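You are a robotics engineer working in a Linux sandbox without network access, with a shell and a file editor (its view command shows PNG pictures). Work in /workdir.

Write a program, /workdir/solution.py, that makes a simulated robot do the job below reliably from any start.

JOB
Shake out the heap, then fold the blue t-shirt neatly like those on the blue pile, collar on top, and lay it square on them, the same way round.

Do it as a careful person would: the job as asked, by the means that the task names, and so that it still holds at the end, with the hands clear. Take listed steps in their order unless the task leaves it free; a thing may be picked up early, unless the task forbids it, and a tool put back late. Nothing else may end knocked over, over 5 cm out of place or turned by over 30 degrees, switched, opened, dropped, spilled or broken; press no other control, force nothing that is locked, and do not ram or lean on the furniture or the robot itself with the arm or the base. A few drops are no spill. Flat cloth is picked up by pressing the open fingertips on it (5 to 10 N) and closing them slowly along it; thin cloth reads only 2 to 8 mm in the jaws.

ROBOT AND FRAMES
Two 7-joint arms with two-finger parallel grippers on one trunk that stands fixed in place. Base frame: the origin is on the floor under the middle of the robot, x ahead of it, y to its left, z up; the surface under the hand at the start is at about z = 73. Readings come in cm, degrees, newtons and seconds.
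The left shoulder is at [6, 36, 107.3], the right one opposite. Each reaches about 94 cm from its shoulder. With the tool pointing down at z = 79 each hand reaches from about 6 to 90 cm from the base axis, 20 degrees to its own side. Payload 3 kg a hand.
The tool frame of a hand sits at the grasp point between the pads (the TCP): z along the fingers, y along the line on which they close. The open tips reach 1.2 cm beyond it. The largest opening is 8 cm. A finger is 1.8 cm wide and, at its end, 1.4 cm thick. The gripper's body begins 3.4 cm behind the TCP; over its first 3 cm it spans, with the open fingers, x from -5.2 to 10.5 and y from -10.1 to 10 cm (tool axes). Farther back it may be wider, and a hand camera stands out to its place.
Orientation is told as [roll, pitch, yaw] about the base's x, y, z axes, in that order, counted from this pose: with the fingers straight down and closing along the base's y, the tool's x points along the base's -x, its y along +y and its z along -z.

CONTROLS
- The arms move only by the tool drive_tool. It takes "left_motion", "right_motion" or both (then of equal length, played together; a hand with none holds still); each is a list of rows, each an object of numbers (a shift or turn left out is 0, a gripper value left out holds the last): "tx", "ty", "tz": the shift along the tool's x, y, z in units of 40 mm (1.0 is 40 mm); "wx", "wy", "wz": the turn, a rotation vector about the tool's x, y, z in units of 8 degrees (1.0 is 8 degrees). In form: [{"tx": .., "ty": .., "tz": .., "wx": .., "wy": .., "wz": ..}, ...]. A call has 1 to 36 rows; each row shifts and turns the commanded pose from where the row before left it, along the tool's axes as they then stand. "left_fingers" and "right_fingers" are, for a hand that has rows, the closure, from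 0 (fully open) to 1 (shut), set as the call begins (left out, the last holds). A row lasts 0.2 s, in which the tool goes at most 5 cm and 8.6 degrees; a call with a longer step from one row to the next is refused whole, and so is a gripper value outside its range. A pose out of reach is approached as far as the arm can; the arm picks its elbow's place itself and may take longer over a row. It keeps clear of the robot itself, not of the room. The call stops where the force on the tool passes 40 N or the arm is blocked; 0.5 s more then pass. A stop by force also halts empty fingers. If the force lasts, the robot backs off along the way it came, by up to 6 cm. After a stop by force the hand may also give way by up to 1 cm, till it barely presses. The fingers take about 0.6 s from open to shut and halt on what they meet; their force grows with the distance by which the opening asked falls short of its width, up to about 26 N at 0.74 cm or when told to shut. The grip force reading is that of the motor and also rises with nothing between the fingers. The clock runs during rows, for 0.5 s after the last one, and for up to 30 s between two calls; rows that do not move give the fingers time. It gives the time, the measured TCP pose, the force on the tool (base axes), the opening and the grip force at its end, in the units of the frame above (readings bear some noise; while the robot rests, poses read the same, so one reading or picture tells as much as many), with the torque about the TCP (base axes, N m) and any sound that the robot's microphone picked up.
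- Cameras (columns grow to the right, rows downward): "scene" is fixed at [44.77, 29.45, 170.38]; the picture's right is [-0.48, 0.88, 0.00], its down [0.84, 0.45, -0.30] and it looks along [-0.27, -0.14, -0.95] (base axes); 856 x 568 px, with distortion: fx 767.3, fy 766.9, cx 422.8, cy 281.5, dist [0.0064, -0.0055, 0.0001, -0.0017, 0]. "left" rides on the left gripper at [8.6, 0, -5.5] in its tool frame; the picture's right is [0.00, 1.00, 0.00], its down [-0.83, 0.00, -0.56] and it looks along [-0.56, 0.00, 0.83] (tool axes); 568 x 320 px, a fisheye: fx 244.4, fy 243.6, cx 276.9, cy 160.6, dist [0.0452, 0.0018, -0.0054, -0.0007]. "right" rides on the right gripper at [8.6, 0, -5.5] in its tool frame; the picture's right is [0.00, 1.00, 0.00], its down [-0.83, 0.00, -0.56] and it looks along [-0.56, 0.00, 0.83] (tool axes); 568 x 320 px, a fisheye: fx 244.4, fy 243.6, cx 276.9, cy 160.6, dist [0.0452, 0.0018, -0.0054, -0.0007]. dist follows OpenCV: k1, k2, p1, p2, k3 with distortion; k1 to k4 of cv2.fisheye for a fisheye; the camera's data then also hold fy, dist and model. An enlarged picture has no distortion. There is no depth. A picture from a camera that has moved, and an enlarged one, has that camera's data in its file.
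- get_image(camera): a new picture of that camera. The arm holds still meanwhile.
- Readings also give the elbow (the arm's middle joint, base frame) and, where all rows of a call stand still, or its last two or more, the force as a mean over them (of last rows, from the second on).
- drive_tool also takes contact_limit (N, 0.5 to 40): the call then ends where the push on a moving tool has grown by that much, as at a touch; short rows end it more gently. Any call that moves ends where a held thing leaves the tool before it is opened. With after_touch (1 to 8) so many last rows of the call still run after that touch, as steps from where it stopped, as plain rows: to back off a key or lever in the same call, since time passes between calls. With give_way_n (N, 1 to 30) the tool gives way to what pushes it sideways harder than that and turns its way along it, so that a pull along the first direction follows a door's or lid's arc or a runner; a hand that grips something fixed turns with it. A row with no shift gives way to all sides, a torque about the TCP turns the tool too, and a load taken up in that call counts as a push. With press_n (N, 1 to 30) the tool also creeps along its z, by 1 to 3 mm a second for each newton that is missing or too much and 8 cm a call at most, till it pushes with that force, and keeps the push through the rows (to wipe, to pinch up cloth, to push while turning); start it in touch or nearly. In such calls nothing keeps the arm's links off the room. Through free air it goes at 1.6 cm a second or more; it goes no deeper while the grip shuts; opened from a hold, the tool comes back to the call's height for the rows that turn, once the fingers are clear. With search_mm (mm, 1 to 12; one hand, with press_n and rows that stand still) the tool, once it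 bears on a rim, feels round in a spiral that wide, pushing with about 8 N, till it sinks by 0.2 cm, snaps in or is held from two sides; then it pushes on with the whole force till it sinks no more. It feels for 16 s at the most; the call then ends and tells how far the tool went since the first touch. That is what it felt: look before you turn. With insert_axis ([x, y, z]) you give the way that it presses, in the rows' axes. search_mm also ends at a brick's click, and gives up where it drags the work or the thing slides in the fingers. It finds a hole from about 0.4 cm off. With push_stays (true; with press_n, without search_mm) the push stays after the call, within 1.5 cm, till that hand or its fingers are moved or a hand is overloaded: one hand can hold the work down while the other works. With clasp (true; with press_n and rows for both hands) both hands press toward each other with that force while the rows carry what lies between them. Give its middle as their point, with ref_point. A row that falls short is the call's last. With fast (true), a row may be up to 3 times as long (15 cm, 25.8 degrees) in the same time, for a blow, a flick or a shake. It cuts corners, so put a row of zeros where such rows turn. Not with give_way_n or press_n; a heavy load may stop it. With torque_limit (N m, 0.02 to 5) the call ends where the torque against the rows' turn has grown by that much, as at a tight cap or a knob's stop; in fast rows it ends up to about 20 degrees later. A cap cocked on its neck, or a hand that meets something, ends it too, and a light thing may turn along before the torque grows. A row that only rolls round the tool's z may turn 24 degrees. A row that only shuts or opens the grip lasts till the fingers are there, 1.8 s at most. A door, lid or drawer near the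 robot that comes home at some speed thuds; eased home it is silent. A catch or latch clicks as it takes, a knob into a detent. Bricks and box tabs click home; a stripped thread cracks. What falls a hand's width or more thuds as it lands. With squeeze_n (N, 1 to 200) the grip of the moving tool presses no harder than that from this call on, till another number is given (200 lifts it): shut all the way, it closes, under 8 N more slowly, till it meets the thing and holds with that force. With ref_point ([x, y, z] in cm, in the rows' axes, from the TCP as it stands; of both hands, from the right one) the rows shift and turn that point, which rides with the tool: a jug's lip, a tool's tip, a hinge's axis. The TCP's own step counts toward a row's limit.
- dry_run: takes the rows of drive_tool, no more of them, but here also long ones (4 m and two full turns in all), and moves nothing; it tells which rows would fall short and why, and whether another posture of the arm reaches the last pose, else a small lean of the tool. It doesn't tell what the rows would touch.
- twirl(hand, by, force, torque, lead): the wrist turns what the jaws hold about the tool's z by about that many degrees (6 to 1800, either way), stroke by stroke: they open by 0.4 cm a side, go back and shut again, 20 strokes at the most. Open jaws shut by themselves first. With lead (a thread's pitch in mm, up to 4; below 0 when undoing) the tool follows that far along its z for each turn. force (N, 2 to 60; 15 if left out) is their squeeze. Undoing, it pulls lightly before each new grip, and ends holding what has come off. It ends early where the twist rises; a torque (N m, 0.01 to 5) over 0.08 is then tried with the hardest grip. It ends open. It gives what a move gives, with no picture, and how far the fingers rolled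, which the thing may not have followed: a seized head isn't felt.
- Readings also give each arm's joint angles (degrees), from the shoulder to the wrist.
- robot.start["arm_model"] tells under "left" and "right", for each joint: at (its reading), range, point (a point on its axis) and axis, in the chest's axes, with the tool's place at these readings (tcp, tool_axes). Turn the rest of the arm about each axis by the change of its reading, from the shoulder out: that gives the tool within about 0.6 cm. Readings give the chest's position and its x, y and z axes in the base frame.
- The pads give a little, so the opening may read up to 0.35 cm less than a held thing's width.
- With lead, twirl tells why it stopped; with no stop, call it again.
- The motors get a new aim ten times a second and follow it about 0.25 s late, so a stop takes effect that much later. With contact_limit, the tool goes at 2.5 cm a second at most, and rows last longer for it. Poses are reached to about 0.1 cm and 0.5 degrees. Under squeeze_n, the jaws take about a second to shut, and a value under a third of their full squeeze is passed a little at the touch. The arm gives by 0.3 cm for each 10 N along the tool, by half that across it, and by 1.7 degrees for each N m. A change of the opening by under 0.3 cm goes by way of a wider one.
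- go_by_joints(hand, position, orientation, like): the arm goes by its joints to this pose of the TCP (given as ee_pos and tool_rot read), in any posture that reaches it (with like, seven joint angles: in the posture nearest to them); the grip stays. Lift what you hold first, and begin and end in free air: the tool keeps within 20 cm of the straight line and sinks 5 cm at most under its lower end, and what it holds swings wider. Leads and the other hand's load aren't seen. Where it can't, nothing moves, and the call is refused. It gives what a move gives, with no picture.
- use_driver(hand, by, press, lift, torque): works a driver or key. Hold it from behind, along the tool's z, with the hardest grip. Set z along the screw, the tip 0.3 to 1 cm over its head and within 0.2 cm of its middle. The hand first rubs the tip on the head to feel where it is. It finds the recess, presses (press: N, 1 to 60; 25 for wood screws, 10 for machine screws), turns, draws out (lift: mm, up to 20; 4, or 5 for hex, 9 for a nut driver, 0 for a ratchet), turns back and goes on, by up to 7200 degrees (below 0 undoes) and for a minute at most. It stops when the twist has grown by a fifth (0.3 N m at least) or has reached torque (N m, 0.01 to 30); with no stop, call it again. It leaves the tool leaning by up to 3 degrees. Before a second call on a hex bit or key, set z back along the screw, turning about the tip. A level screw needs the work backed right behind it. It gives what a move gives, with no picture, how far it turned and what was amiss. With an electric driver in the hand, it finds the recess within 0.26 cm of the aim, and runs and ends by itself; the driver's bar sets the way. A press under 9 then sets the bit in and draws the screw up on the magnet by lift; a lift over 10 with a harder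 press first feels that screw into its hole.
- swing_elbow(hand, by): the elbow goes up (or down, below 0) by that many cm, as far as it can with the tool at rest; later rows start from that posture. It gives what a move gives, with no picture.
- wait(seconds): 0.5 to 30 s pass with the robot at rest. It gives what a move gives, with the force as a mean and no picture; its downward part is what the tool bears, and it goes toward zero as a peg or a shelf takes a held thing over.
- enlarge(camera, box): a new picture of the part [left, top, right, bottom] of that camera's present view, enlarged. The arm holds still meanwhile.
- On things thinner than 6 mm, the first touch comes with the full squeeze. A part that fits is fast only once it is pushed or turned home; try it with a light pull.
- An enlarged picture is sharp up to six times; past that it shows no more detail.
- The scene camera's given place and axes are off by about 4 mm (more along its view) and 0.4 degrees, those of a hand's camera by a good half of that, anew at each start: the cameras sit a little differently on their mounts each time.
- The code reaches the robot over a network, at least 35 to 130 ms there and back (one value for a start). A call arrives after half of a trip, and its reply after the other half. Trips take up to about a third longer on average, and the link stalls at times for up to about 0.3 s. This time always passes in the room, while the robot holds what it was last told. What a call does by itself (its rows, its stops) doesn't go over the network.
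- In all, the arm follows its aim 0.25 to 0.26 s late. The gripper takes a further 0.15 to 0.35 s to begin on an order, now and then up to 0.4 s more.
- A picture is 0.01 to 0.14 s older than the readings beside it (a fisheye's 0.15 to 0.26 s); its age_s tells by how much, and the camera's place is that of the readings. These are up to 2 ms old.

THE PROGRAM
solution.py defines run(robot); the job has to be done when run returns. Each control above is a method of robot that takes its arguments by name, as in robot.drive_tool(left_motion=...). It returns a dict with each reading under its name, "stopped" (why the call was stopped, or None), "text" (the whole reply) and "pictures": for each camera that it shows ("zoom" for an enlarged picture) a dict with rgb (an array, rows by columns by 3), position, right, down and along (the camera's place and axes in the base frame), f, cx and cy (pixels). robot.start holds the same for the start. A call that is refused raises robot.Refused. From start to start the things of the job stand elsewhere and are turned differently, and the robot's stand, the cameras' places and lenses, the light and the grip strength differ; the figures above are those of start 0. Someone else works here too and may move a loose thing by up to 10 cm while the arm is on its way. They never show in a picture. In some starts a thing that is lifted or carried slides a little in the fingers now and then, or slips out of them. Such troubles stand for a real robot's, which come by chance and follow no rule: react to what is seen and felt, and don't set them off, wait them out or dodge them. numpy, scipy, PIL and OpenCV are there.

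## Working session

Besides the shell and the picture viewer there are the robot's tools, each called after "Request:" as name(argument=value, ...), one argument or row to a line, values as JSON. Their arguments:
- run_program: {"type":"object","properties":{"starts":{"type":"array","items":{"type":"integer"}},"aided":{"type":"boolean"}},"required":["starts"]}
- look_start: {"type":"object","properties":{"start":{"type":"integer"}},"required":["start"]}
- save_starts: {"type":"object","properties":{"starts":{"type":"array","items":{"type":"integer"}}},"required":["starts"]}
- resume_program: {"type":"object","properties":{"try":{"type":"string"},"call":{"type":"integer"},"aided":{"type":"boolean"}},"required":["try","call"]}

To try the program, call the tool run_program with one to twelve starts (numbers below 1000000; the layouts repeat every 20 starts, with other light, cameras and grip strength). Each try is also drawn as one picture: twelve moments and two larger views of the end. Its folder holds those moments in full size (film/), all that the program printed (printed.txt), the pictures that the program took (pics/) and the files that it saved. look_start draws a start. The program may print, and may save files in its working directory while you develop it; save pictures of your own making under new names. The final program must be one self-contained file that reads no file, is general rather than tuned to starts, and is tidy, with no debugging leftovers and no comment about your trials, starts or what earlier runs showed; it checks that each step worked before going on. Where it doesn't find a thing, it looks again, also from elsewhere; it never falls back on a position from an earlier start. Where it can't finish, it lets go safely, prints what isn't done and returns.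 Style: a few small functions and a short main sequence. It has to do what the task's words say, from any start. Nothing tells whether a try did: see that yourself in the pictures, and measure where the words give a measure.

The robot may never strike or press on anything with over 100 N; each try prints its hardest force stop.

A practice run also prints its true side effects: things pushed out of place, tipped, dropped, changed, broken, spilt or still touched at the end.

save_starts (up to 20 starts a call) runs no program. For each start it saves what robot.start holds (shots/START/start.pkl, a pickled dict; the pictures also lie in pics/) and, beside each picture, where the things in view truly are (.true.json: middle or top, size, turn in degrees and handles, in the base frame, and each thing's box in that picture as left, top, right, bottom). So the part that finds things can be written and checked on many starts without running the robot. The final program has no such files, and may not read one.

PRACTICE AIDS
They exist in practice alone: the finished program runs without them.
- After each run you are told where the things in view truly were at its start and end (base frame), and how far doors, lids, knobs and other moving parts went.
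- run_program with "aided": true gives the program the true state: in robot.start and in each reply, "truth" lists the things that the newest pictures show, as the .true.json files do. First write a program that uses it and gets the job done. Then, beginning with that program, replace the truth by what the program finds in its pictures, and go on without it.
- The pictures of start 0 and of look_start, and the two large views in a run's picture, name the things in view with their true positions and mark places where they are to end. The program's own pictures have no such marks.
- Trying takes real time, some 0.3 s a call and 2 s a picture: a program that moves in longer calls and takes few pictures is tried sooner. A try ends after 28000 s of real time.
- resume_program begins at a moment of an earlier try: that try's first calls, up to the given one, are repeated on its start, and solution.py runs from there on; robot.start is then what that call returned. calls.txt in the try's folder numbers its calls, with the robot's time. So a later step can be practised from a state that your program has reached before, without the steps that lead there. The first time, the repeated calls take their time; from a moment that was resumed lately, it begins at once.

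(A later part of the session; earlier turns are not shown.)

View /workdir/dev/t.png

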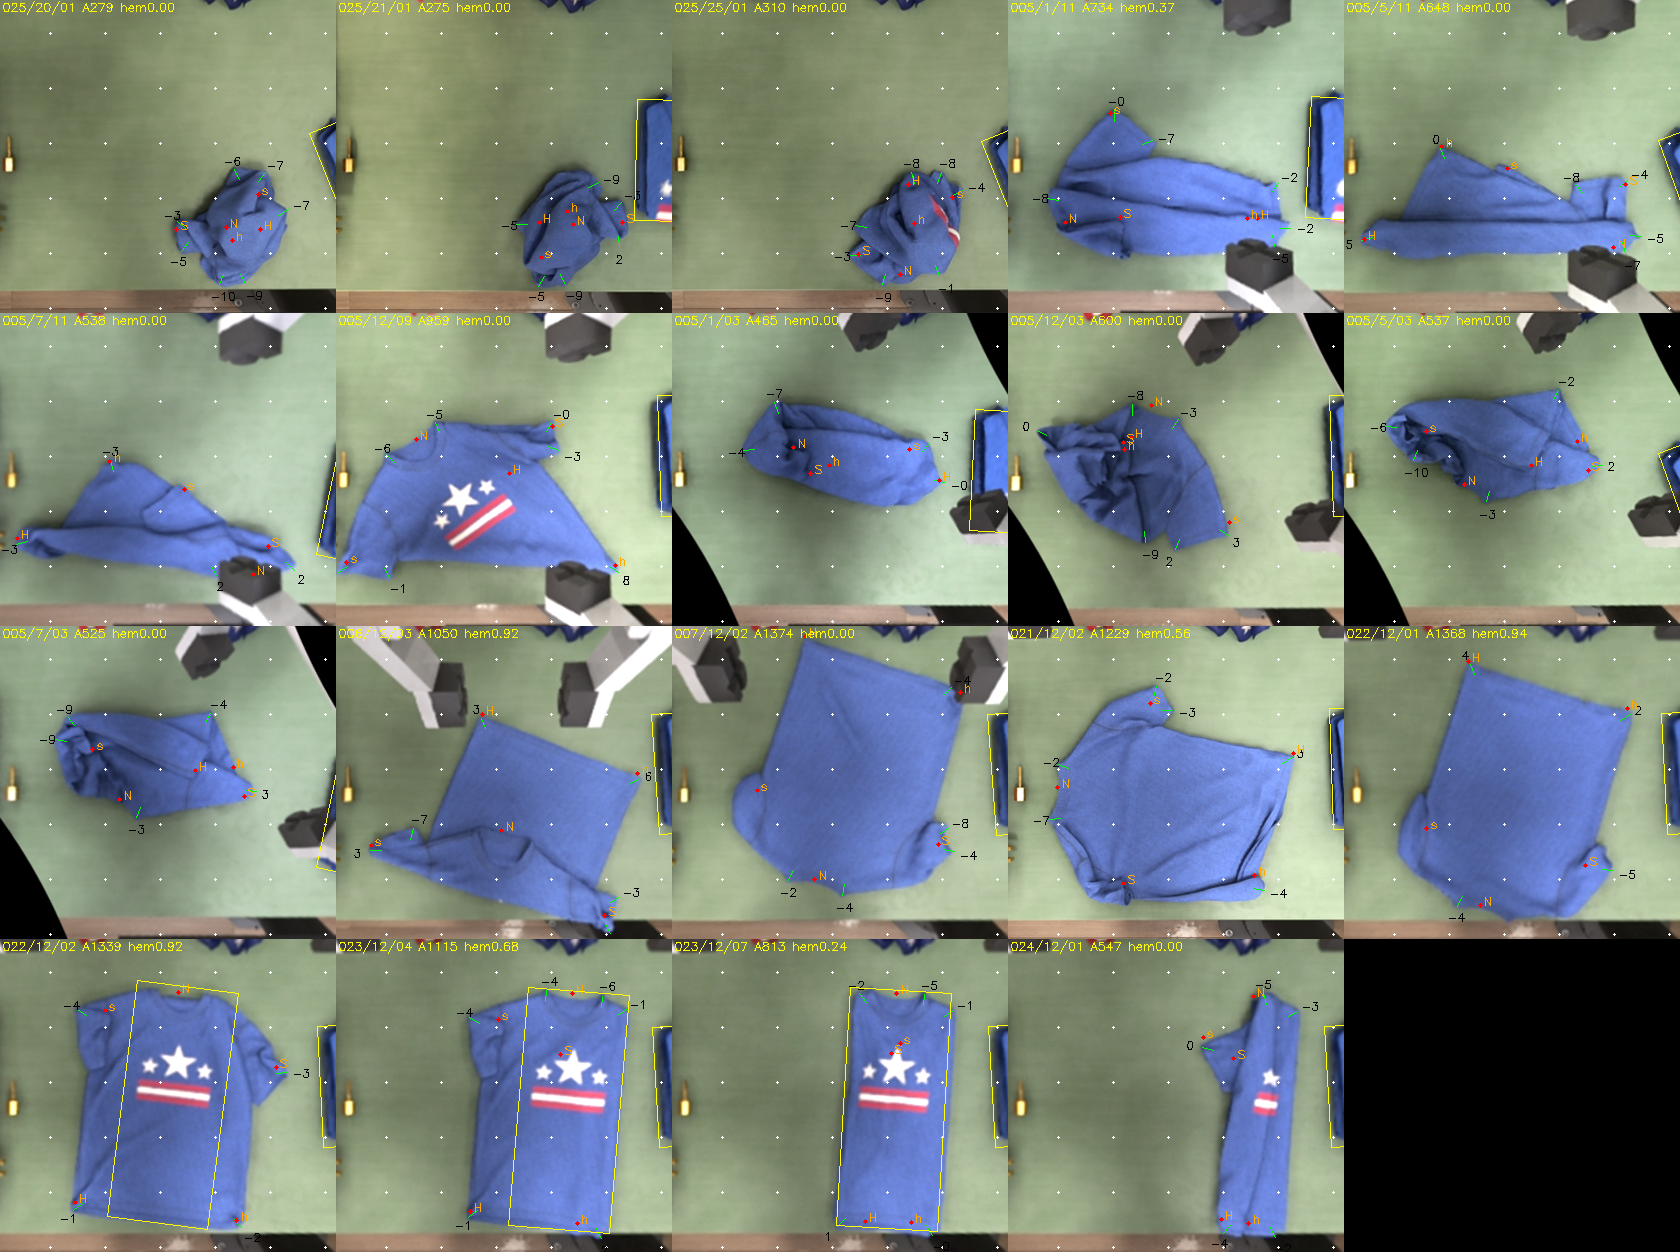

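```bash
cd /workdir; ls; ls dev; wc -l dev/*.py; cat dev/main.py
```

```text
dev
pics
runs
shots
solution.py
start0
cal.py
dbg.py
drymap.py
e1.py
e10.py
e11.py
e12.py
e13.py
e14.py
e15.py
e16.py
e17.py
e18.py
e19.py
e2.py
e3.py
e4.py
e5.py
e6.py
e7.py
e8.py
e9.py
fake.py
lib0.py
lib1.py
m0.py
main.py
map.py
orth.py
ov.py
ov0.png
ov1.png
ov2.png
ov3.png
ov4.png
see.py
sheet.py
t.png
t2.png
    18 dev/cal.py
    52 dev/dbg.py
    17 dev/drymap.py
    10 dev/e1.py
    40 dev/e10.py
    27 dev/e11.py
    36 dev/e12.py
    19 dev/e13.py
    95 dev/e14.py
    87 dev/e15.py
    79 dev/e16.py
    74 dev/e17.py
    65 dev/e18.py
     8 dev/e19.py
    42 dev/e2.py
    25 dev/e3.py
    37 dev/e4.py
    17 dev/e5.py
    25 dev/e6.py
    12 dev/e7.py
    22 dev/e8.py
     9 dev/e9.py
    36 dev/fake.py
    90 dev/lib0.py
   124 dev/lib1.py
   152 dev/m0.py
   637 dev/main.py
    15 dev/map.py
    16 dev/orth.py
    21 dev/ov.py
    51 dev/see.py
    12 dev/sheet.py
  1970 total
"""Shakes out the heaped t-shirt, folds it and lays it on the pile.

The shirt is shaken and spread until it lies face up with its hem toward the robot. Each side is then
tucked under, and the strip is lifted at its middle and laid on the pile, collar half on top.
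Every step is chosen from a fresh look. Lengths are in cm and angles in degrees, in the base frame.
"""
from collections import namedtuple
from itertools import permutations, product

import cv2
import numpy as np
from scipy import ndimage
from scipy.optimize import brentq
from scipy.spatial.transform import Rotation

HANDS = ("left", "right")
SHOULDER = {"left": np.array([6.0, 36.0, 107.3]), "right": np.array([6.0, -36.0, 107.3])}
YAW_MIDDLE = {"left": -45.0, "right": 45.0}     # of the wrist's range, from the arm's own bearing
TOOL_DOWN = np.diag([-1.0, 1.0, -1.0])
TABLE, PILE_TOP = 73.0, 77.2
TOUCH = 74.5                                    # height of the grasp point with the tips on flat cloth
HANG = 121.0                                    # height at which the whole shirt hangs free
LEFT_LIMIT = 60.0                               # beyond it a lowered hand comes too near the case
THIN = 0.48                                     # a single layer reads less than this in the jaws

# The shirt: hem width, length, and the big star's distance from the hem.
HEM, LENGTH, STAR = 30.2, 43.4, 29.4
# A folded shirt: width, length, and the big star's distance from the fold.
FOLDED_WIDTH, FOLDED_LENGTH, FOLDED_STAR = 18.4, 22.0, 7.2

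CELL = 0.2
GRID = np.stack(np.meshgrid(np.arange(16, 80, CELL), np.arange(-24, 72, CELL), indexing="ij"), -1)

Corner = namedtuple("Corner", "tip inward score")
Grip = namedtuple("Grip", "centre closing")


class Setback(Exception):
    """A step did not work: the shirt is put down and looked at again."""


# ---------------------------------------------------------------- geometry

def heading(degrees):
    return np.array([np.cos(np.radians(degrees)), np.sin(np.radians(degrees))])


def bearing(vector):
    return float(np.degrees(np.arctan2(vector[1], vector[0])))


def wrap(angle, middle=0.0, period=360.0):
    return (angle - middle + period / 2) % period - period / 2 + middle


def length(vector):
    return np.linalg.norm(vector, axis=-1)


class Frame:
    """Table coordinates: v runs along the given bearing and u to the left of it."""

    def __init__(self, origin, angle):
        self.origin, self.angle = np.asarray(origin, float), angle
        self.ahead, self.left = heading(angle), heading(angle + 90)

    def point(self, v, u=0.0):
        return self.origin + np.multiply.outer(v, self.ahead) + np.multiply.outer(u, self.left)

    def local(self, points):
        return (points - self.origin) @ self.ahead, (points - self.origin) @ self.left

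    def patch(self, v_range, u_range):
        return self.point(*np.meshgrid(np.arange(*v_range, 0.5), np.arange(*u_range, 0.5))).reshape(-1, 2)


def spot(xy, z, yaw, lean=(0.0, 0.0)):
    """A waypoint of one hand; lean is the way, in degrees, in which its fingers point off the vertical."""
    return np.array([*xy, z, *lean, yaw], float)


def tilt(lean):
    return Rotation.from_rotvec([lean[1], -lean[0], 0], degrees=True).as_matrix()


def tool_pose(hand, point):
    """Position and axes at a waypoint, leaned outward as far as the arm's length demands."""
    position = point[:3]
    axes = tilt(point[3:5]) @ Rotation.from_euler("z", point[5], degrees=True).as_matrix() @ TOOL_DOWN
    out = heading(bearing(position - SHOULDER[hand]))

    def excess(degrees):
        fingers = tilt(degrees * out) @ axes[:, 2]
        arm = position - 20.7 * fingers - SHOULDER[hand]
        along = arm @ fingers
        return np.hypot(along, length(arm - along * fingers) - 8.8) - 70.6

    if excess(0) <= 0:
        return position, axes
    if excess(60) > 0:
        raise Setback("a waypoint is out of reach")
    return position, tilt(brentq(excess, 0, 60) * out) @ axes


class Hold:
    """Two hands a span apart. The line is the bearing from the right hand to the left one."""

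    def __init__(self, span, turns, splay=(0.0, 0.0)):
        self.span, self.turns, self.splay = span, turns, splay

    def at(self, middle, z, line, lean=(0.0, 0.0), wider=0.0):
        along = heading(line)
        return {hand: spot(middle + side * along * (self.span + wider) / 2, z, line + turn, lean - side * splay * along)
                for hand, side, turn, splay in zip(HANDS, (1, -1), self.turns, self.splay)}


# ---------------------------------------------------------------- arms

class Arms:
    """Moves the hands along ways (lists of {hand: waypoint}) and keeps the latest readings."""

    def __init__(self, robot):
        self.robot, self.state = robot, robot.start
        self.at, self.aim = {}, {}
        for hand in HANDS:
            self.read(hand)

    def read(self, hand):
        """Takes a hand's waypoint and aim from its measured pose."""
        position = np.array(self.state[hand + "_ee_pos"])
        turn = Rotation.from_euler("xyz", self.state[hand + "_tool_rot"], degrees=True).as_matrix()
        lean = np.degrees(np.arccos(min(turn[2, 2], 1))) * heading(bearing(-turn[:, 2]))
        yaw = wrap(bearing((tilt(-lean) @ turn)[:, 0]), bearing(position - SHOULDER[hand]) + YAW_MIDDLE[hand])
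        self.at[hand], self.aim[hand] = np.r_[position, lean, yaw], (position, turn @ TOOL_DOWN)

    def width(self, hand):
        return self.state[hand + "_width"]

    def holds(self, hand):
        return 0.1 < self.width(hand) < 1.7

    def motions(self, poses):
        motions = {}
        for hand in poses:
            rows = motions[hand + "_motion"] = []
            for (position, axes), (target, turned) in zip([self.aim[hand]] + poses[hand], poses[hand]):
                shift = axes.T @ (target - position) / 4
                turn = Rotation.from_matrix(axes.T @ turned).as_rotvec(degrees=True) / 8
                rows.append(dict(zip(("tx", "ty", "tz", "wx", "wy", "wz"), map(float, np.r_[shift, turn]))))
        return motions

    def cut(self, way, step, turn):
        """Cuts a way into poses that are at most one step and one turn apart."""
        here = self.at
        poses = {h: [self.aim[h]] for h in HANDS if any(h in point for point in way)}
        for point in way:
            goal = {**here, **point}
            least = max(max(length(goal[h][:3] - here[h][:3]) / step, abs(goal[h][5] - here[h][5]) / turn) for h in poses)
            for count in range(int(least) + 1, int(least) + 30):
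                leg = {h: [tool_pose(h, here[h] + (goal[h] - here[h]) * (k + 1) / count) for k in range(count)]
                       for h in poses}
                if all(length(b[0] - a[0]) <= step and np.trace(a[1].T @ b[1]) >= 1 + 2 * np.cos(np.radians(turn))
                       for h in poses for a, b in zip(poses[h][-1:] + leg[h], leg[h])):
                    break
            else:
                raise Setback("a waypoint is out of reach")
            poses, here = {h: poses[h] + leg[h] for h in poses}, goal
        return {h: poses[h][1:] for h in poses}, here

    def can(self, *way):
        try:
            return "fall short" not in self.robot.dry_run(**self.motions(self.cut(way, 16, 40)[0]))["text"]
        except (Setback, self.robot.Refused):
            return False

    def drive(self, poses, gap=None, **options):
        """Plays poses as rows and tells whether they ran to their end."""
        if gap is not None:
            options.update({h + "_fingers": 1 - gap / 8 for h in poses})
        self.state = self.robot.drive_tool(**self.motions(poses), **options)
        whole = not self.state["stopped"] and "out of reach" not in self.state["text"]
        for hand in poses:
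            if whole:
                self.aim[hand] = poses[hand][-1]
            else:
                self.read(hand)
        return whole

    def move(self, *way, step=4.8, **options):
        poses, end = self.cut(way, step, 8.4)
        for first in range(0, max(map(len, poses.values())), 36):
            if not self.drive({h: poses[h][first:first + 36] for h in poses}, **options):
                return False
        self.at = end
        return True

    def go(self, *way, **options):
        if not self.move(*way, **options):
            raise Setback("a move was cut short")

    def carry(self, *way, **options):
        self.go(*way, **options)
        if not all(self.holds(hand) for hand in way[-1]):
            raise Setback("the shirt slipped out")

    def stay(self, hands, rows=1, **options):
        return self.drive({h: [self.aim[h]] * rows for h in hands}, **options)

    def shifted(self, hands, up, by=(0.0, 0.0)):
        return {h: self.at[h] + np.r_[by, up, 0, 0, 0] for h in hands}

    def swing_to(self, hand, point, posture):
        """Goes to a waypoint by the joints, which also restores the elbow's place."""
        position, axes = tool_pose(hand, point)
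        angles = Rotation.from_matrix(axes @ TOOL_DOWN).as_euler("xyz", degrees=True)
        self.state = self.robot.go_by_joints(hand=hand, position=position.tolist(), orientation=angles.tolist(), like=posture)
        self.read(hand)


def pinch(arms, points, gap=4.0, force=3.5):
    """Presses the open fingertips on the cloth at the waypoints and closes them along it."""
    arms.go(above(points, 10), above(points, 0.3), gap=gap)
    for options in ({}, {"gap": 0}):
        if not arms.stay(points, 3, press_n=force, **options):
            raise Setback("a pinch was stopped")
        for hand in points:
            arms.at[hand][:3] = arms.state[hand + "_ee_pos"]
            arms.aim[hand] = arms.at[hand][:3].copy(), arms.aim[hand][1]
    if not all(arms.holds(hand) for hand in points):
        raise Setback("a pinch missed")


def above(points, height):
    return {hand: point + [0, 0, height, 0, 0, 0] for hand, point in points.items()}


def release(arms, hands, away):
    """Opens the fingers and draws them off sideways, which lays the pinched ridge flat."""
    arms.stay(hands, gap=2.2)
    arms.move(arms.shifted(hands, 0, away), step=3)
    arms.move(arms.shifted(hands, 15))


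def shake(arms, hands, depth):
    low = {h: (arms.aim[h][0] - [0, 0, depth], arms.aim[h][1]) for h in hands}
    if not arms.drive({h: ([low[h]] * 2 + [arms.aim[h]] * 2) * 2 for h in hands}, fast=True):
        raise Setback("the shaking was cut short")


def put_down(arms):
    """Lowers whatever the hands still hold to the free part of the table, and clears them."""
    holding = [hand for hand in HANDS if arms.holds(hand)]
    try:
        if holding:
            middle = np.mean([arms.at[hand][:2] for hand in holding], axis=0)
            down = TOUCH + 4 - min(arms.at[hand][2] for hand in holding)
            if down < -5:
                arms.move(arms.shifted(holding, 0, np.clip(middle, (40, 30), (50, 42)) - middle))
                arms.move(arms.shifted(holding, down))
    except Setback:
        pass
    arms.stay(HANDS, gap=4)
    for hand in HANDS:
        if arms.at[hand][2] < 88:
            try:
                arms.move(arms.shifted([hand], 90 - arms.at[hand][2]))
            except Setback:
                pass


# ---------------------------------------------------------------- seeing

class View:
    """A picture from above, laid out on the table: the shirt, its print and the pile."""

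    def __init__(self, picture, pile):
        self.eye = np.asarray(picture["position"])
        rays = np.dstack([GRID, np.full(GRID.shape[:2], TABLE + 0.3)]) - self.eye
        rays = rays @ np.array([picture["right"], picture["down"], picture["along"]]).T
        pixels = (picture["f"] * rays[..., :2] / rays[..., 2:] + [picture["cx"], picture["cy"]]).astype(np.float32)
        self.colours = cv2.remap(picture["rgb"], pixels[..., 0], pixels[..., 1], cv2.INTER_LINEAR)
        logs = np.log(cv2.GaussianBlur(self.colours, (0, 0), 0.6) + 6.0)
        logs -= np.median(logs[logs[..., 1] > np.maximum(logs[..., 0], logs[..., 2] + 0.05)], axis=0)
        r, g, b = np.moveaxis(logs, -1, 0)
        free = (GRID[..., 0] < 73.2) & (GRID[..., 1] < 69.5)
        blue = (b - g > 0.35) & (b - r > 0.4) & free
        red = (r - g > 0.45) & (b - g > 0.25) & free
        white = ndimage.binary_dilation(blue | red, iterations=10) & (GRID[..., 0] > 22.8) & (GRID[..., 1] > -19) & free
        white &= (r > np.median(r[blue]) + 0.6) & (b - g > 0.08) & ~red & ~blue if blue.any() else False
        self.cloth = ndimage.binary_fill_holes(ndimage.binary_closing(blue | red | white, iterations=2))
        self.prints = self.find_prints(white)
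        self.pile = self.find_pile(pile)
        self.hidden = self.pile_outline() if self.pile else np.zeros_like(free)
        self.shirt = largest(ndimage.binary_opening(self.cloth & ~self.hidden, iterations=2))
        self.points = GRID[self.shirt]
        self.area = len(self.points) * CELL ** 2
        self.front = next((p for p in self.prints if self.share(self.shirt, p.origin) == 1), None)
        plain = ndimage.binary_erosion(blue, iterations=4)
        self.creases = ndimage.gaussian_gradient_magnitude(b, 1.0) * plain / CELL
        self.clear = ndimage.binary_erosion(free & ~self.hidden, iterations=3, border_value=1)

    @staticmethod
    def share(layer, points):
        """The mean of a layer over some points of the table."""
        cells = np.clip(np.round((np.reshape(points, (-1, 2)) - GRID[0, 0]) / CELL), 0, np.array(layer.shape) - 1)
        return layer[tuple(cells.astype(int).T)].mean()

    def raised(self, points, z):
        """Where points seen on the table truly are if they lie at height z."""
        return self.eye[:2] + (points - self.eye[:2]) * (self.eye[2] - z) / (self.eye[2] - TABLE - 0.3)

    @staticmethod
    def find_prints(white):
        """Frames at the big star of each print that lies flat, pointing to the collar."""
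        labels, count = ndimage.label(white)
        stars, stripes = [], []
        for blob in (GRID[labels == k] for k in np.flatnonzero(np.bincount(labels.ravel())[1:] * CELL ** 2 > 6) + 1):
< truncated lines 397-418 >
...::-1].astype(np.int32))
        return cv2.fillConvexPoly(np.zeros(GRID.shape[:2], np.uint8), hull, 1) > 0

    def corners(self):
        """Convex corners of the outline; sharp ones on smooth cloth are likely a single layer and score high."""
        contour = max(cv2.findContours(self.shirt.astype(np.uint8), cv2.RETR_EXTERNAL, cv2.CHAIN_APPROX_NONE)[0], key=len)
        outline = ndimage.gaussian_filter1d(GRID[contour[:, 0, 1], contour[:, 0, 0]], 1.5, axis=0, mode="wrap")
        run = np.r_[0, np.cumsum(length(np.diff(outline, axis=0)))]
        outline = np.stack([np.interp(np.arange(0, run[-1], 0.25), run, c) for c in outline.T], -1)
        back, ahead = (np.roll(outline, k, axis=0) - outline for k in (12, -12))
        angles = np.degrees(np.arctan2(back[:, 1], back[:, 0]) - np.arctan2(ahead[:, 1], ahead[:, 0])) % 360
        corners = []
        for i in np.flatnonzero((angles == ndimage.minimum_filter1d(angles, 25, mode="wrap")) & (angles < 140)):
            near = Frame(outline[i], bearing(ahead[i]) + angles[i] / 2)
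            rough = self.share(self.creases, near.patch((1, 7), (-3, 3)))
            if self.share(self.clear, near.origin):
                corners.append(Corner(near.origin, near.ahead, min(140 - angles[i], 55) / 55 - min(rough / 0.12, 1)))
        return corners

    def hem_fit(self, right, left):
        """How well two corners fit the hem (0 to 1), and the frame that leads from it into the shirt."""
        span, frame = length(left - right), Frame((left + right) / 2, bearing(left - right) - 90)
        if frame.local(self.points)[0].mean() < 0:
            frame = Frame(frame.origin, frame.angle + 180)
        side = max(span / 2, HEM / 2) + 1.5
        inside = self.share(self.shirt, frame.patch((1.5, 20), (1.5 - span / 2, span / 2 - 1.5)))
        beyond = self.share(self.shirt, frame.patch((-4.5, -1.5), (-side, side)))
        beside = max(self.share(self.shirt, frame.patch((0, 15), u)) for u in ((side, side + 3), (-side - 3, -side)))
        misfit = 4 * (1 - inside) + 2 * beyond + 1.5 * beside + abs(span - HEM + 0.7) / 16
        return max(0.0, 1 - misfit), frame

    def edges(self, frame, v):
        """The right and left edge of the shirt where it crosses v."""
        along, across = frame.local(self.points)
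        row = across[abs(along - v) < 0.6]
        return (row.min(), row.max()) if len(row) else (0.0, 0.0)

    def ends(self, frame, u):
        """The near and far end of the shirt along u."""
        return self.edges(Frame(frame.origin, frame.angle - 90), -u)


def largest(mask):
    labels, count = ndimage.label(mask)
    return labels == 1 + np.argmax(np.bincount(labels.ravel(), minlength=2)[1:])


def look(arms, pile, over=32.0):
    """Parks the right hand and looks down on the table with the left one."""
    parks = [("right", spot((52, -18), 100, 75), [30, -4, -9, 134, 0, 50, -53]),
             ("left", spot((53.4, over), 124.5, 0, (-24.3, 0)), [0, 3, 0, 87, 0, 115, 0])]
    for park in parks + parks:
        try:
            if length(arms.at[park[0]] - park[1]) > 3:
                arms.swing_to(*park)
        except arms.robot.Refused:
            pass
    arms.stay(HANDS, gap=8)
    return View(arms.robot.enlarge(camera="left", box=[110, 40, 410, 235])["pictures"]["zoom"], pile)


def pile_edge(pile):
    """How far the pile reaches toward the free part of the table."""
    return pile.point(np.array([0, FOLDED_LENGTH]), FOLDED_WIDTH / 2)[:, 1].max() + 1


# ---------------------------------------------------------------- shaking out

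def within_reach(hand, xy):
    distance = length(xy - SHOULDER[hand][:2])
    return xy[0] > 24.5 and xy[1] < LEFT_LIMIT and 25.5 < distance < 83


def corner_grip(corner):
    return Grip(corner.tip + 0.9 * corner.inward, bearing(corner.inward))


def yaws_for(hand, grip, turn=0.0):
    """The yaws that close along a grip and leave the wrist room for a turn, the roomiest first."""
    middle = bearing(grip.centre - SHOULDER[hand][:2]) + YAW_MIDDLE[hand] - turn / 2
    best = wrap(grip.closing + 90, middle, 180)
    return [yaw for yaw in (best, best - np.copysign(180, best - middle)) if abs(yaw - middle) + abs(turn) / 2 < 155]


def shake_out(arms, view, marks):
    """Lifts the shirt by one corner, shakes it and draws it out along the table. Returns the new marks."""
    start, end = np.array([33.0, max(21, pile_edge(view.pile) + 6)]), np.array([61.0, 57.0])
    corners = sorted(view.corners(), key=lambda corner: -merit(corner, marks))
    for grip, hand in product(map(corner_grip, corners), HANDS):
        if not within_reach(hand, grip.centre):
            continue
        if hand == "right":
            start, end = end, start
        yaw = yaws_for(hand, grip)[0]
        lay_yaw = wrap(bearing(end - start) + 90, YAW_MIDDLE[hand] + (55 if hand == "right" else 0), 180)
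        points = {hand: spot(grip.centre, TOUCH, yaw)}
        lift = [above(points, 20), {hand: spot((46, 30), HANG + 6, lay_yaw)}]
        lay = [{hand: spot(xy, z, lay_yaw)} for xy, z in ((start, HANG + 2), (start, HANG - 2), (end, TOUCH + 1.5))]
        if hand == "right":
            start, end = end, start
            lay = [{hand: spot(xy, z, lay_yaw)} for xy, z in (((52, 30), HANG), ((52, 30), 100), ((34, 24), TOUCH + 3))]
        if arms.can(above(points, 10), points, *lift, *lay):
            pinch(arms, points)
            arms.carry(*lift)
            shake(arms, [hand], 12)
            arms.carry(*lay, step=4)
            marks = [(arms.at[hand][:2], arms.width(hand))]
            release(arms, [hand], heading(lay_yaw + 90) * 0)
            return marks
    raise Setback("no corner of the shirt is within reach")


def merit(corner, marks):
    """A corner's score, corrected by what the jaws read when they last held the cloth there."""
    known = sum(0.3 if width < THIN else -0.6 for xy, width in marks if length(corner.tip - xy) < 6)
    return corner.score + known + np.random.normal(0, 0.08)


def two_hand_plans(view, marks):
    """Pairs of grips, the most promising first, each with whether the shirt would land face down."""
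    corners = view.corners()
    merits = [merit(corner, marks) for corner in corners]
    pairs = [(i, j) for i, j in permutations(range(len(corners)), 2) if length(corners[i].tip - corners[j].tip) > 20]
    fits = {(i, j): view.hem_fit(corners[i].tip, corners[j].tip) for i, j in pairs}
    hem = max(pairs, key=lambda pair: fits[pair][0], default=None)
    plans = []
    for i, j in pairs:
        right, left = corners[i], corners[j]
        (fit, frame), along = fits[i, j], heading(bearing(left.tip - right.tip))
        score, face_down = merits[i] + merits[j] + 3 * fit, False
        grips = {"left": corner_grip(left), "right": corner_grip(right)}
        if fit > 0.6:
            grips = {"left": Grip(left.tip - 1.9 * along + 0.7 * frame.ahead, frame.angle),
                     "right": Grip(right.tip + 1.9 * along + 0.7 * frame.ahead, frame.angle)}
            face_down = view.area > 1050 and (along @ frame.left > 0) != (view.front is not None)
            score -= 0.5 * face_down
        elif len(marks) == 2 and all(min(length(c.tip - xy) for xy, _ in marks) < 6 for c in (right, left)):
            score -= 2
        elif fits[hem][0] > 0.6 and j in hem:
            score -= 1
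        if all(within_reach(hand, grips[hand].centre) for hand in HANDS) and -20 < wrap(bearing(along), 90) < 190:
            plans.append((score, grips, face_down))
    return [plan[1:] for plan in sorted(plans, key=lambda plan: -plan[0])]


def laying(hold, pile):
    """The way that draws a hanging shirt out toward the robot, and its last line."""
    right = np.array([29.0, np.clip(40 - hold.span / 2, max(20, pile_edge(pile) + 5), 28)])
    line = min(84, np.degrees(np.arcsin(min(1, (LEFT_LIMIT - right[1]) / hold.span))))
    frame = Frame(right + heading(line) * hold.span / 2, line - 90)
    steps = ((40, HANG - 2), (40, HANG - 5.5), (33, HANG - 11), (5, TOUCH + 5), (0, TOUCH + 0.9))
    return [hold.at(frame.point(v), z, line) for v, z in steps], line


def lift_by(arms, grips, pile):
    """Pinches two grips and hangs the shirt between the hands. Returns the hold, or None if out of reach."""
    between = grips["left"].centre - grips["right"].centre
    middle, line = grips["right"].centre + between / 2, wrap(bearing(between), 90)
    for yaws in product(*(yaws_for(hand, grips[hand], 84 - line) for hand in HANDS)):
        hold = Hold(length(between), np.array(yaws) - line)
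        points = hold.at(middle, TOUCH, line)
        lift = [hold.at((middle + (48, 36)) / 2, 100, line), hold.at((52, 36), HANG, 84)]
        if arms.can(above(points, 10), points, *lift, *laying(hold, pile)[0][1:]):
            pinch(arms, points)
            arms.carry(above(points, 3), *lift)
            if arms.move(hold.at((52, 36), HANG, 84, wider=50 - hold.span), step=1, contact_limit=2.5):
                raise Setback("the shirt did not come taut")
            hold.span = length(arms.at["left"][:3] - arms.at["right"][:3]) - 0.9
            arms.carry(hold.at((52, 36), HANG, 84))
            return hold
    return None


def turn_round(arms, hold, pile):
    """Lays the held hem down pointing away from the robot and takes it again with the hands exchanged."""
    edge = max(21, pile_edge(pile) + 5)
    arms.carry(*(hold.at((44, y), z, 0) for y, z in ((40, HANG - 2), (40, 97), (edge + 4, TOUCH + 5), (edge, TOUCH + 0.9))))
    release(arms, HANDS, (0, -2))
    view = look(arms, pile)
    far, near = (min(view.corners(), key=lambda c: length(c.tip - (44 + s * HEM / 2, edge - 2))).tip for s in (1, -1))
    frame = Frame(far, bearing(near - far) - 90)
    grips = {"left": Grip(near + frame.point(0.7, -1.9) - far, frame.angle), "right": Grip(frame.point(0.7, 1.9), frame.angle)}
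    hold = lift_by(arms, grips, pile) if abs(length(far - near) - HEM) < 8 else None
    if not hold:
        raise Setback("the hem could not be taken again")
    return hold


def spread(arms, view, marks):
    """Holds the shirt by two corners, shakes it and lays it out. Returns the new marks."""
    for grips, face_down in two_hand_plans(view, marks)[:8] if view.area > 420 else []:
        hold = lift_by(arms, grips, view.pile)
        if hold:
            if face_down:
                hold = turn_round(arms, hold, view.pile)
            shake(arms, HANDS, 7)
            way, line = laying(hold, view.pile)
            arms.carry(way[0])
            arms.carry(*way[1:], step=3.8)
            marks = [(arms.at[hand][:2], arms.width(hand)) for hand in HANDS]
            release(arms, HANDS, 2 * heading(line + 90))
            return marks
    return shake_out(arms, view, marks)


# ---------------------------------------------------------------- folding

def lying_ready(view):
    """The shirt's frame at the middle of its hem if it lies face up and flat, collar away; else None."""
    if view.front is None or abs(view.front.angle) > 25:
        return None
    frame = Frame(view.front.point(-STAR), view.front.angle)
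    right, left = view.edges(frame, 5)
    if abs(left - right - HEM) < 2 or abs(left - right - FOLDED_WIDTH) < 2:
        frame = Frame(frame.origin, bearing(view.front.origin - frame.point(5, (left + right) / 2)))
    elif abs(left - right - (HEM + FOLDED_WIDTH) / 2) < 2:
        frame = Frame(frame.origin, bearing(view.front.origin - frame.point(5, right + FOLDED_WIDTH / 2)))
    frame = Frame(view.front.origin - STAR * frame.ahead, frame.angle)
    panel = frame.patch((3, LENGTH - 4), (-7.5, 7.5))
    ends = np.array([view.ends(frame, u) for u in (-6, 6)])
    flat = view.share(view.shirt, panel) > 0.98 and view.share(view.creases, panel) < 0.05
    return frame if flat and abs(ends - (0.5, LENGTH - 0.7)).max() < 3 and frame.origin[1] < 48 else None


def overhang(view, frame, side):
    """How far the shirt sticks out beyond the folded width on one side (-1 right, 1 left)."""
    return np.percentile(side * frame.local(view.points)[1], 99.5) - FOLDED_WIDTH / 2


def tuck(arms, view, frame, side):
    """Lifts one fold line and sets it down moving outward, so that the side and its sleeve go under."""
    u = side * (FOLDED_WIDTH / 2 - 0.2)
    near, far = view.ends(frame, u)
    middle = frame.point((near + far) / 2, u)
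    goal = Frame(middle, frame.angle)
    if side < 0:
        goal = Frame((48, min(middle[1], max(19, pile_edge(view.pile) + 5))), -2)
    outward = side * goal.left
    for lean, turns in product((20, 10, 0), ((0, 180), (-180, 180))):
        hold = Hold(far - near - 3.6, turns)
        points = hold.at(middle, TOUCH, frame.angle)
        way = [hold.at(middle - outward, TOUCH + 3, frame.angle)]
        way += [hold.at(goal.origin - s * outward, TOUCH + h, goal.angle, -t * lean * outward, wider=0.8)
                for s, h, t in ((14, 14, 1), (11.5, 12, 1), (5, 6, 1), (-0.5, 1.2, 0))]
        if arms.can(above(points, 10), points, *way):
            pinch(arms, points)
            arms.carry(*way[:2], step=3.5)
            arms.carry(*way[2:], step=3)
            return release(arms, HANDS, 3 * outward)
    raise Setback("a fold line is out of reach")


def stack(arms, view, frame):
    """Lifts the strip at its middle and lays both halves on the pile, the collar half on top."""
    pile, v = view.pile, STAR - FOLDED_STAR - 0.3
    right, left = view.edges(frame, v)
    middle, line = frame.point(v, (left + right) / 2), frame.angle + 90
    for splay in ((0, 0), (8, 0), (12, 5)):
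        hold = Hold(left - right - 2 * INSET, (-180, 0), splay)
        points = hold.at(middle, TOUCH + 0.3, line)
        way = [hold.at(middle, 100, line)]
        way += [hold.at(pile.point(v), PILE_TOP + h, pile.angle + 90, lean * pile.ahead)
                for v, h, lean in ((23, 22, 0), (18, 16, 0), (9, 8.3, 15), (GAP * 0.45, 2.2, 28))]
        if arms.can(above(points, 10), points, *way):
            pinch(arms, points, GAP, PRESS)
            arms.carry(*way[:2])
            arms.carry(*way[2:], step=3)
            return release(arms, HANDS, -4 * pile.ahead)
    raise Setback("the strip or the pile is out of reach")


INSET, GAP, PRESS = 1.0, 6.0, 7.0


def run(robot):
    arms = Arms(robot)
    view, marks, tucks = look(arms, None), [], 0
    for _ in range(STEPS):
        try:
            frame = lying_ready(view) if tucks < 4 else None
            sides = [side for side in (-1, 1) if frame and overhang(view, frame, side) > 1.8]
            if not frame:
                tucks = 0
                marks = spread(arms, view, marks)
            elif sides:
                tucks += 1
                tuck(arms, view, frame, sides[0])
            else:
                stack(arms, view, frame)
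                look(arms, view.pile, 8)
                return
        except Setback as setback:
            print("setback:", setback)
            marks = []
            put_down(arms)
        view = look(arms, view.pile)


STEPS = 12
```

```bash
cd /workdir; cat dev/dbg.py; echo ------; cat dev/fake.py; echo ------; cat dev/see.py; echo -----; cat dev/sheet.py; ls runs
```

```text
# ---- development hooks
import time, pickle, re, sys
def say(*a):
    with open('log.txt', 'a') as f: print(*a, file=f)
class Spy:
    def __init__(s, r): s.r = r; s.start = r.start; s.Refused = r.Refused; s.t0 = time.time(); s.n = 0; s.k = 0; s.last = r.start
    def __getattr__(s, name):
        def call(**kw):
            f = sys._getframe(1); names = []
            while f and len(names) < 9:
                if f.f_code.co_name not in ('drive', 'move', 'go', 'stay', 'carry', 'can', 'swing_to', '<genexpr>', 'call', 'run', '<module>', '<lambda>', 'logged') and f.f_code.co_filename == sys._getframe(0).f_code.co_filename: names.append(f.f_code.co_name)
                f = f.f_back
            who = '<'.join(names[:2]); s.k += 1
            try: l = getattr(s.r, name)(**kw)
            except s.Refused as e:
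                say(f'#{s.k} [{who}] REFUSED {name} {e}'); raise
            if name == 'dry_run':
                if 'every row' not in l['text']: say(f'#{s.k} [{who}] dry/{len(kw.get("left_motion") or kw.get("right_motion"))}', l['text'][:150].replace('\n', ' '))
            elif name in ('get_image', 'enlarge'):
                s.n += 1; c = kw['camera']
                pickle.dump((l['pictures']['zoom' if name == 'enlarge' else c], l.get('truth'), {k: v for k, v in s.last.items() if k != 'pictures'}), open(f'p{s.n:02d}_{c}.pkl', 'wb'))
                t = [t for t in l.get('truth') or [] if t['name'] == 'blue t-shirt']
                say(f'#{s.k} [{who}] PIC {s.n} {s.last["clock"]}s', *([t[0]['lies_open'], t[0]['top_z']] if t else []))
            else:
                s.last = l
                hs = [h for h in HANDS if h+'_motion' in kw or kw.get('hand') == h]
                notes = [x[:200] for x in l['text'].split('\n') if not re.match(r'(clock|left_|right_|chest|left joints|right joints|stops so|hardest)', x)]
                if who[:4] != 'look' or notes: say(f"#{s.k} [{who}] {time.time()-s.t0:.0f}r {l['clock']}s", *[f"|{h[0]} {np.round(l[h+'_ee_pos'],1).tolist()} {np.round(l[h+'_tool_rot']).astype(int).tolist()} F{l[h+'_ft_force']} w{l[h+'_width']}".replace(', ', ',') for h in hs], *notes)
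            return l
        return call
def log_calls(name):
    fn = globals()[name]
    def logged(*a, **k):
        extra = ''
        if name == 'pinch': extra = {h[0]: np.round(p[[0, 1, 5]], 1).tolist() for h, p in a[1].items()}
        if name == 'tuck': extra = a[3]
        say('>>', name, extra)
        try: r = fn(*a, **k)
        except Setback as e: say('<< SETBACK in', name, e); raise
        if name == 'pinch': say('<< pinched', {h[0]: a[0].width(h) for h in a[1]})
        if name == 'lift_by' and r: say('<< span', round(r.span, 1))
        return r
    globals()[name] = logged
for _n in ('pinch', 'shake_out', 'spread', 'lift_by', 'turn_round', 'tuck', 'stack', 'put_down'): log_calls(_n)
_run = run
def run(robot):
    global INSET, GAP, PRESS
    INSET, GAP, PRESS = [(1.0, 6.0, 7.0), (0.6, 4.5, 5.0), (1.4, 7.5, 5.0)][np.random.randint(3)]
    say('variant', INSET, GAP, PRESS)
    _run(Spy(robot))
------
# a kinematic stand-in for checking code paths offline
import numpy as np, pickle, copy
from scipy.spatial.transform import Rotation as Rot
R0=np.diag([-1.,1,-1])
class Refused(Exception): pass
class Fake:
    Refused=Refused
    def __init__(s, pics, start='shots/12/start.pkl'):
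        s.start=pickle.load(open(start,'rb')); s.pics=list(pics); s.t=0
        s.p={h:np.array(s.start[h+'_ee_pos']) for h in('left','right')}; s.R={h:Rot.from_euler('xyz',s.start[h+'_tool_rot'],degrees=True).as_matrix()@R0 for h in s.p}; s.w={h:8. for h in s.p}
    def reply(s,stopped=None):
        d={k:v for k,v in s.start.items() if k!='pictures'}; d.update(text='',stopped=stopped,clock=round(s.t,1))
        for h in s.p: d[h+'_ee_pos']=s.p[h].tolist(); d[h+'_tool_rot']=Rot.from_matrix(s.R[h]@R0.T).as_euler('xyz',degrees=True).tolist(); d[h+'_width']=s.w[h]
        return d
    def drive_tool(s,**k):
        n=set(); stop=None
        for h in s.p:
            rows=k.get(h+'_motion')
            if rows is None: assert h+'_fingers' not in k; continue
            assert 1<=len(rows)<=36; n.add(len(rows)); f=3 if k.get('fast') else 1
            if k.get('contact_limit'): rows=rows[:max(1,len(rows)//2)]; stop='touch'
            for r in rows:
                t=np.array([r.get(x,0) for x in('tx','ty','tz')])*4; w=np.array([r.get(x,0) for x in('wx','wy','wz')])*8
                assert np.linalg.norm(t)<=5*f and np.linalg.norm(w)<=8.6*f,(t,w)
                s.p[h]=s.p[h]+s.R[h]@t; s.R[h]=s.R[h]@Rot.from_rotvec(w,degrees=True).as_matrix()
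                assert s.p[h][2]>74 and s.p[h][2]<142,s.p[h]
            if h+'_fingers' in k: assert 0<=k[h+'_fingers']<=1; s.w[h]=max(0.4,8*(1-k[h+'_fingers']))
        assert len(n)==1; s.t+=0.6+0.2*n.pop(); return s.reply(stop)
    def dry_run(s,**k):
        assert all(1<=len(v)<=36 for v in k.values()); return {'text':'every row is in reach'}
    def wait(s,seconds): s.t+=seconds; return s.reply()
    def go_by_joints(s,hand,position,orientation,like=None):
        s.p[hand]=np.array(position,float); s.R[hand]=Rot.from_euler('xyz',orientation,degrees=True).as_matrix()@R0; s.t+=3; return s.reply()
    def get_image(s,camera):
        c,t,_=pickle.load(open(s.pics.pop(0) if len(s.pics)>1 else s.pics[0],'rb')); d=s.reply(); d.update(pictures={camera:c,'zoom':c},truth=t); return d
    def enlarge(s,camera,box): return s.get_image(camera)
------
# see.py cols scale files : draws what View finds
import sys,pickle,re,os; sys.path.insert(0,'dev')
from main import *
import main
def load(f):
    c,t,l=pickle.load(open(f,'rb'))
    if 'dist' in c:
        K=np.array([[c['f'],0,c['cx']],[0,c['fy'],c['cy']],[0,0,1]]); P=np.array([[330,0,500],[0,330,500],[0,0,1.]])
        m=cv2.fisheye.initUndistortRectifyMap(K,np.array(c['dist'],float),np.eye(3),P,(1000,1000),cv2.CV_32FC1)
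        c=dict(c,rgb=cv2.remap(c['rgb'],*m,cv2.INTER_LINEAR),f=330,cx=500,cy=500)
    return c,t
def true_pile(t):
    p=[x for x in t or [] if x['name'].startswith('folded')]
    if not p: return None
    p=max(p,key=lambda x:x['centre'][2]); return Frame(np.array(p['centre'][:2])-11.2*heading(p['yaw']+90),p['yaw']+90)
def view_of(f):
    c,t=load(f); first=os.path.dirname(f)+'/p01_left.pkl'
    known=true_pile(t) or (View(load(first)[0],None).pile if os.path.exists(first) else None)
    return View(c,known),t
def draw(f,k,y0=4):
    v,t=view_of(f)
    im=v.colours.astype(float); im=np.clip(im*130/np.median(im[...,1]),0,255).astype(np.uint8)
    im=cv2.resize(im[::-1,::-1],None,fx=k,fy=k,interpolation=cv2.INTER_CUBIC); im=np.ascontiguousarray(im)
    def px(p): return int((GRID[0,-1,1]+.1-p[1])/CELL*k),int((GRID[-1,0,0]+.1-p[0])/CELL*k)
    for x in range(20,80,10):
        for y in range(-20,71,10): cv2.circle(im,px((x,y)),1,(255,255,255),-1)
    if v.area>0:
        for c in v.corners(): cv2.line(im,px(c.tip),px(c.tip+2*c.inward),(0,255,0),1); cv2.putText(im,f'{c.score*10:.0f}',px(c.tip-2*c.inward+[-1,1]),0,0.38,(0,0,0),1)
    for th in t or []:
        if th['name']=='blue t-shirt':
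            for n,p in zip('HhSsN',th['own_corners']+[th['neck']]): cv2.circle(im,px(p),2,(255,0,0),-1); cv2.putText(im,n,px(np.array(p[:2])+[0,-.6]),0,0.4,(255,170,0),1)
    fr=lying_ready(v) if v.area>0 else None
    if fr: cv2.polylines(im,[np.array([px(fr.point(a,b)) for a,b in((0,-9.2),(0,9.2),(LENGTH,9.2),(LENGTH,-9.2))])],True,(255,255,0),1)
    if v.pile: cv2.polylines(im,[np.array([px(v.pile.point(a,b)) for a,b in((0,-9.2),(0,9.2),(22,9.2),(22,-9.2))])],True,(255,255,0),1)
    n=int(re.search(r'/p(\d+)_',f)[1]); lg=os.path.dirname(f)+'/log.txt'; txt=''
    if os.path.exists(lg):
        m=re.search(rf'PIC {n} .*?\n(.*?)(PIC|\Z)',open(lg).read(),re.S); s=m[1] if m else ''
        for g in re.findall(r'>> pinch (\{.*\})',s):
            for h,p in eval(g).items():
                d=heading(p[2]+90)*2; cv2.line(im,px(p[:2]-d),px(p[:2]+d),(255,0,255) if h=='l' else (0,255,255),2)
        txt=' '.join(re.findall(r"<< pinched \{(.*)\}",s)+re.findall(r'<< span (.*)',s)+re.findall(r'>> (turn_round|tuck.*|stack)',s)+re.findall(r'SETBACK in \w+ (.*)',s)[:1]).replace("'",'').replace(': ','')
    im=im[px((76,0))[1]:px((19,0))[1],px((0,69))[0]:px((0,y0))[0]].copy()
    cs=v.corners() if v.area>0 else []; best=max([v.hem_fit(a.tip,b.tip)[0] for a,b in permutations(cs,2)],default=0)
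    cv2.putText(im,re.sub(r'runs/(\d+)_start(\d+)/p(\d+).*',r'\1/\2/\3',f)+f' A{v.area:.0f} hem{best:.2f}',(2,11),0,0.4,(255,255,0),1)
    cv2.putText(im,txt,(2,im.shape[0]-4),0,0.4,(255,255,0),1)
    return im
if __name__=='__main__':
    if os.path.exists('dev/t.png'): os.remove('dev/t.png')
    cols=int(sys.argv[1]); ims=[draw(f,float(sys.argv[2]),float(os.environ.get('Y0',8))) for f in sys.argv[3:]]
    while len(ims)%cols: ims.append(np.zeros_like(ims[0]))
    cv2.imwrite('dev/t.png',np.vstack([np.hstack(ims[i:i+cols]) for i in range(0,len(ims),cols)])[:,:,::-1])
-----
import sys,glob,pickle,numpy as np,cv2,os
# sheet.py out cols width files...
out,cols,w=sys.argv[1],int(sys.argv[2]),int(sys.argv[3])
ims=[]
for f in sys.argv[4:]:
    im=pickle.load(open(f,'rb'))[0]['rgb'][:,:,::-1] if f.endswith('pkl') else cv2.imread(f)
    h=int(w*im.shape[0]/im.shape[1]); im=cv2.resize(im,(w,h),interpolation=cv2.INTER_AREA)
    cv2.putText(im,f.split('start')[-1].replace('.pkl','').replace('.png',''),(3,14),0,0.45,(0,255,255),1); ims.append(im)
H=max(i.shape[0] for i in ims)
ims=[np.pad(i,((0,H-i.shape[0]),(0,0),(0,0))) for i in ims]
while len(ims)%cols: ims.append(np.zeros_like(ims[0]))
cv2.imwrite(out,np.vstack([np.hstack(ims[i:i+cols]) for i in range(0,len(ims),cols)]))
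002_start0
003_start0
003_start12
003_start5
004_start0
005_start0
005_start1
005_start12
005_start4
005_start5
005_start7
006_start12
007_start12
008_start12
009_start12
010_start12
011_start12
012_start12
013_start0
014_start12
015_start12
016_start12
017_start12
018_start0
019_start12
020_start12
021_start12
022_start12
023_start12
024_start12
025_start20
025_start21
025_start22
025_start23
025_start24
025_start25
025_start26
025_start27
025_start28
025_start29
025_start30
025_start31
```

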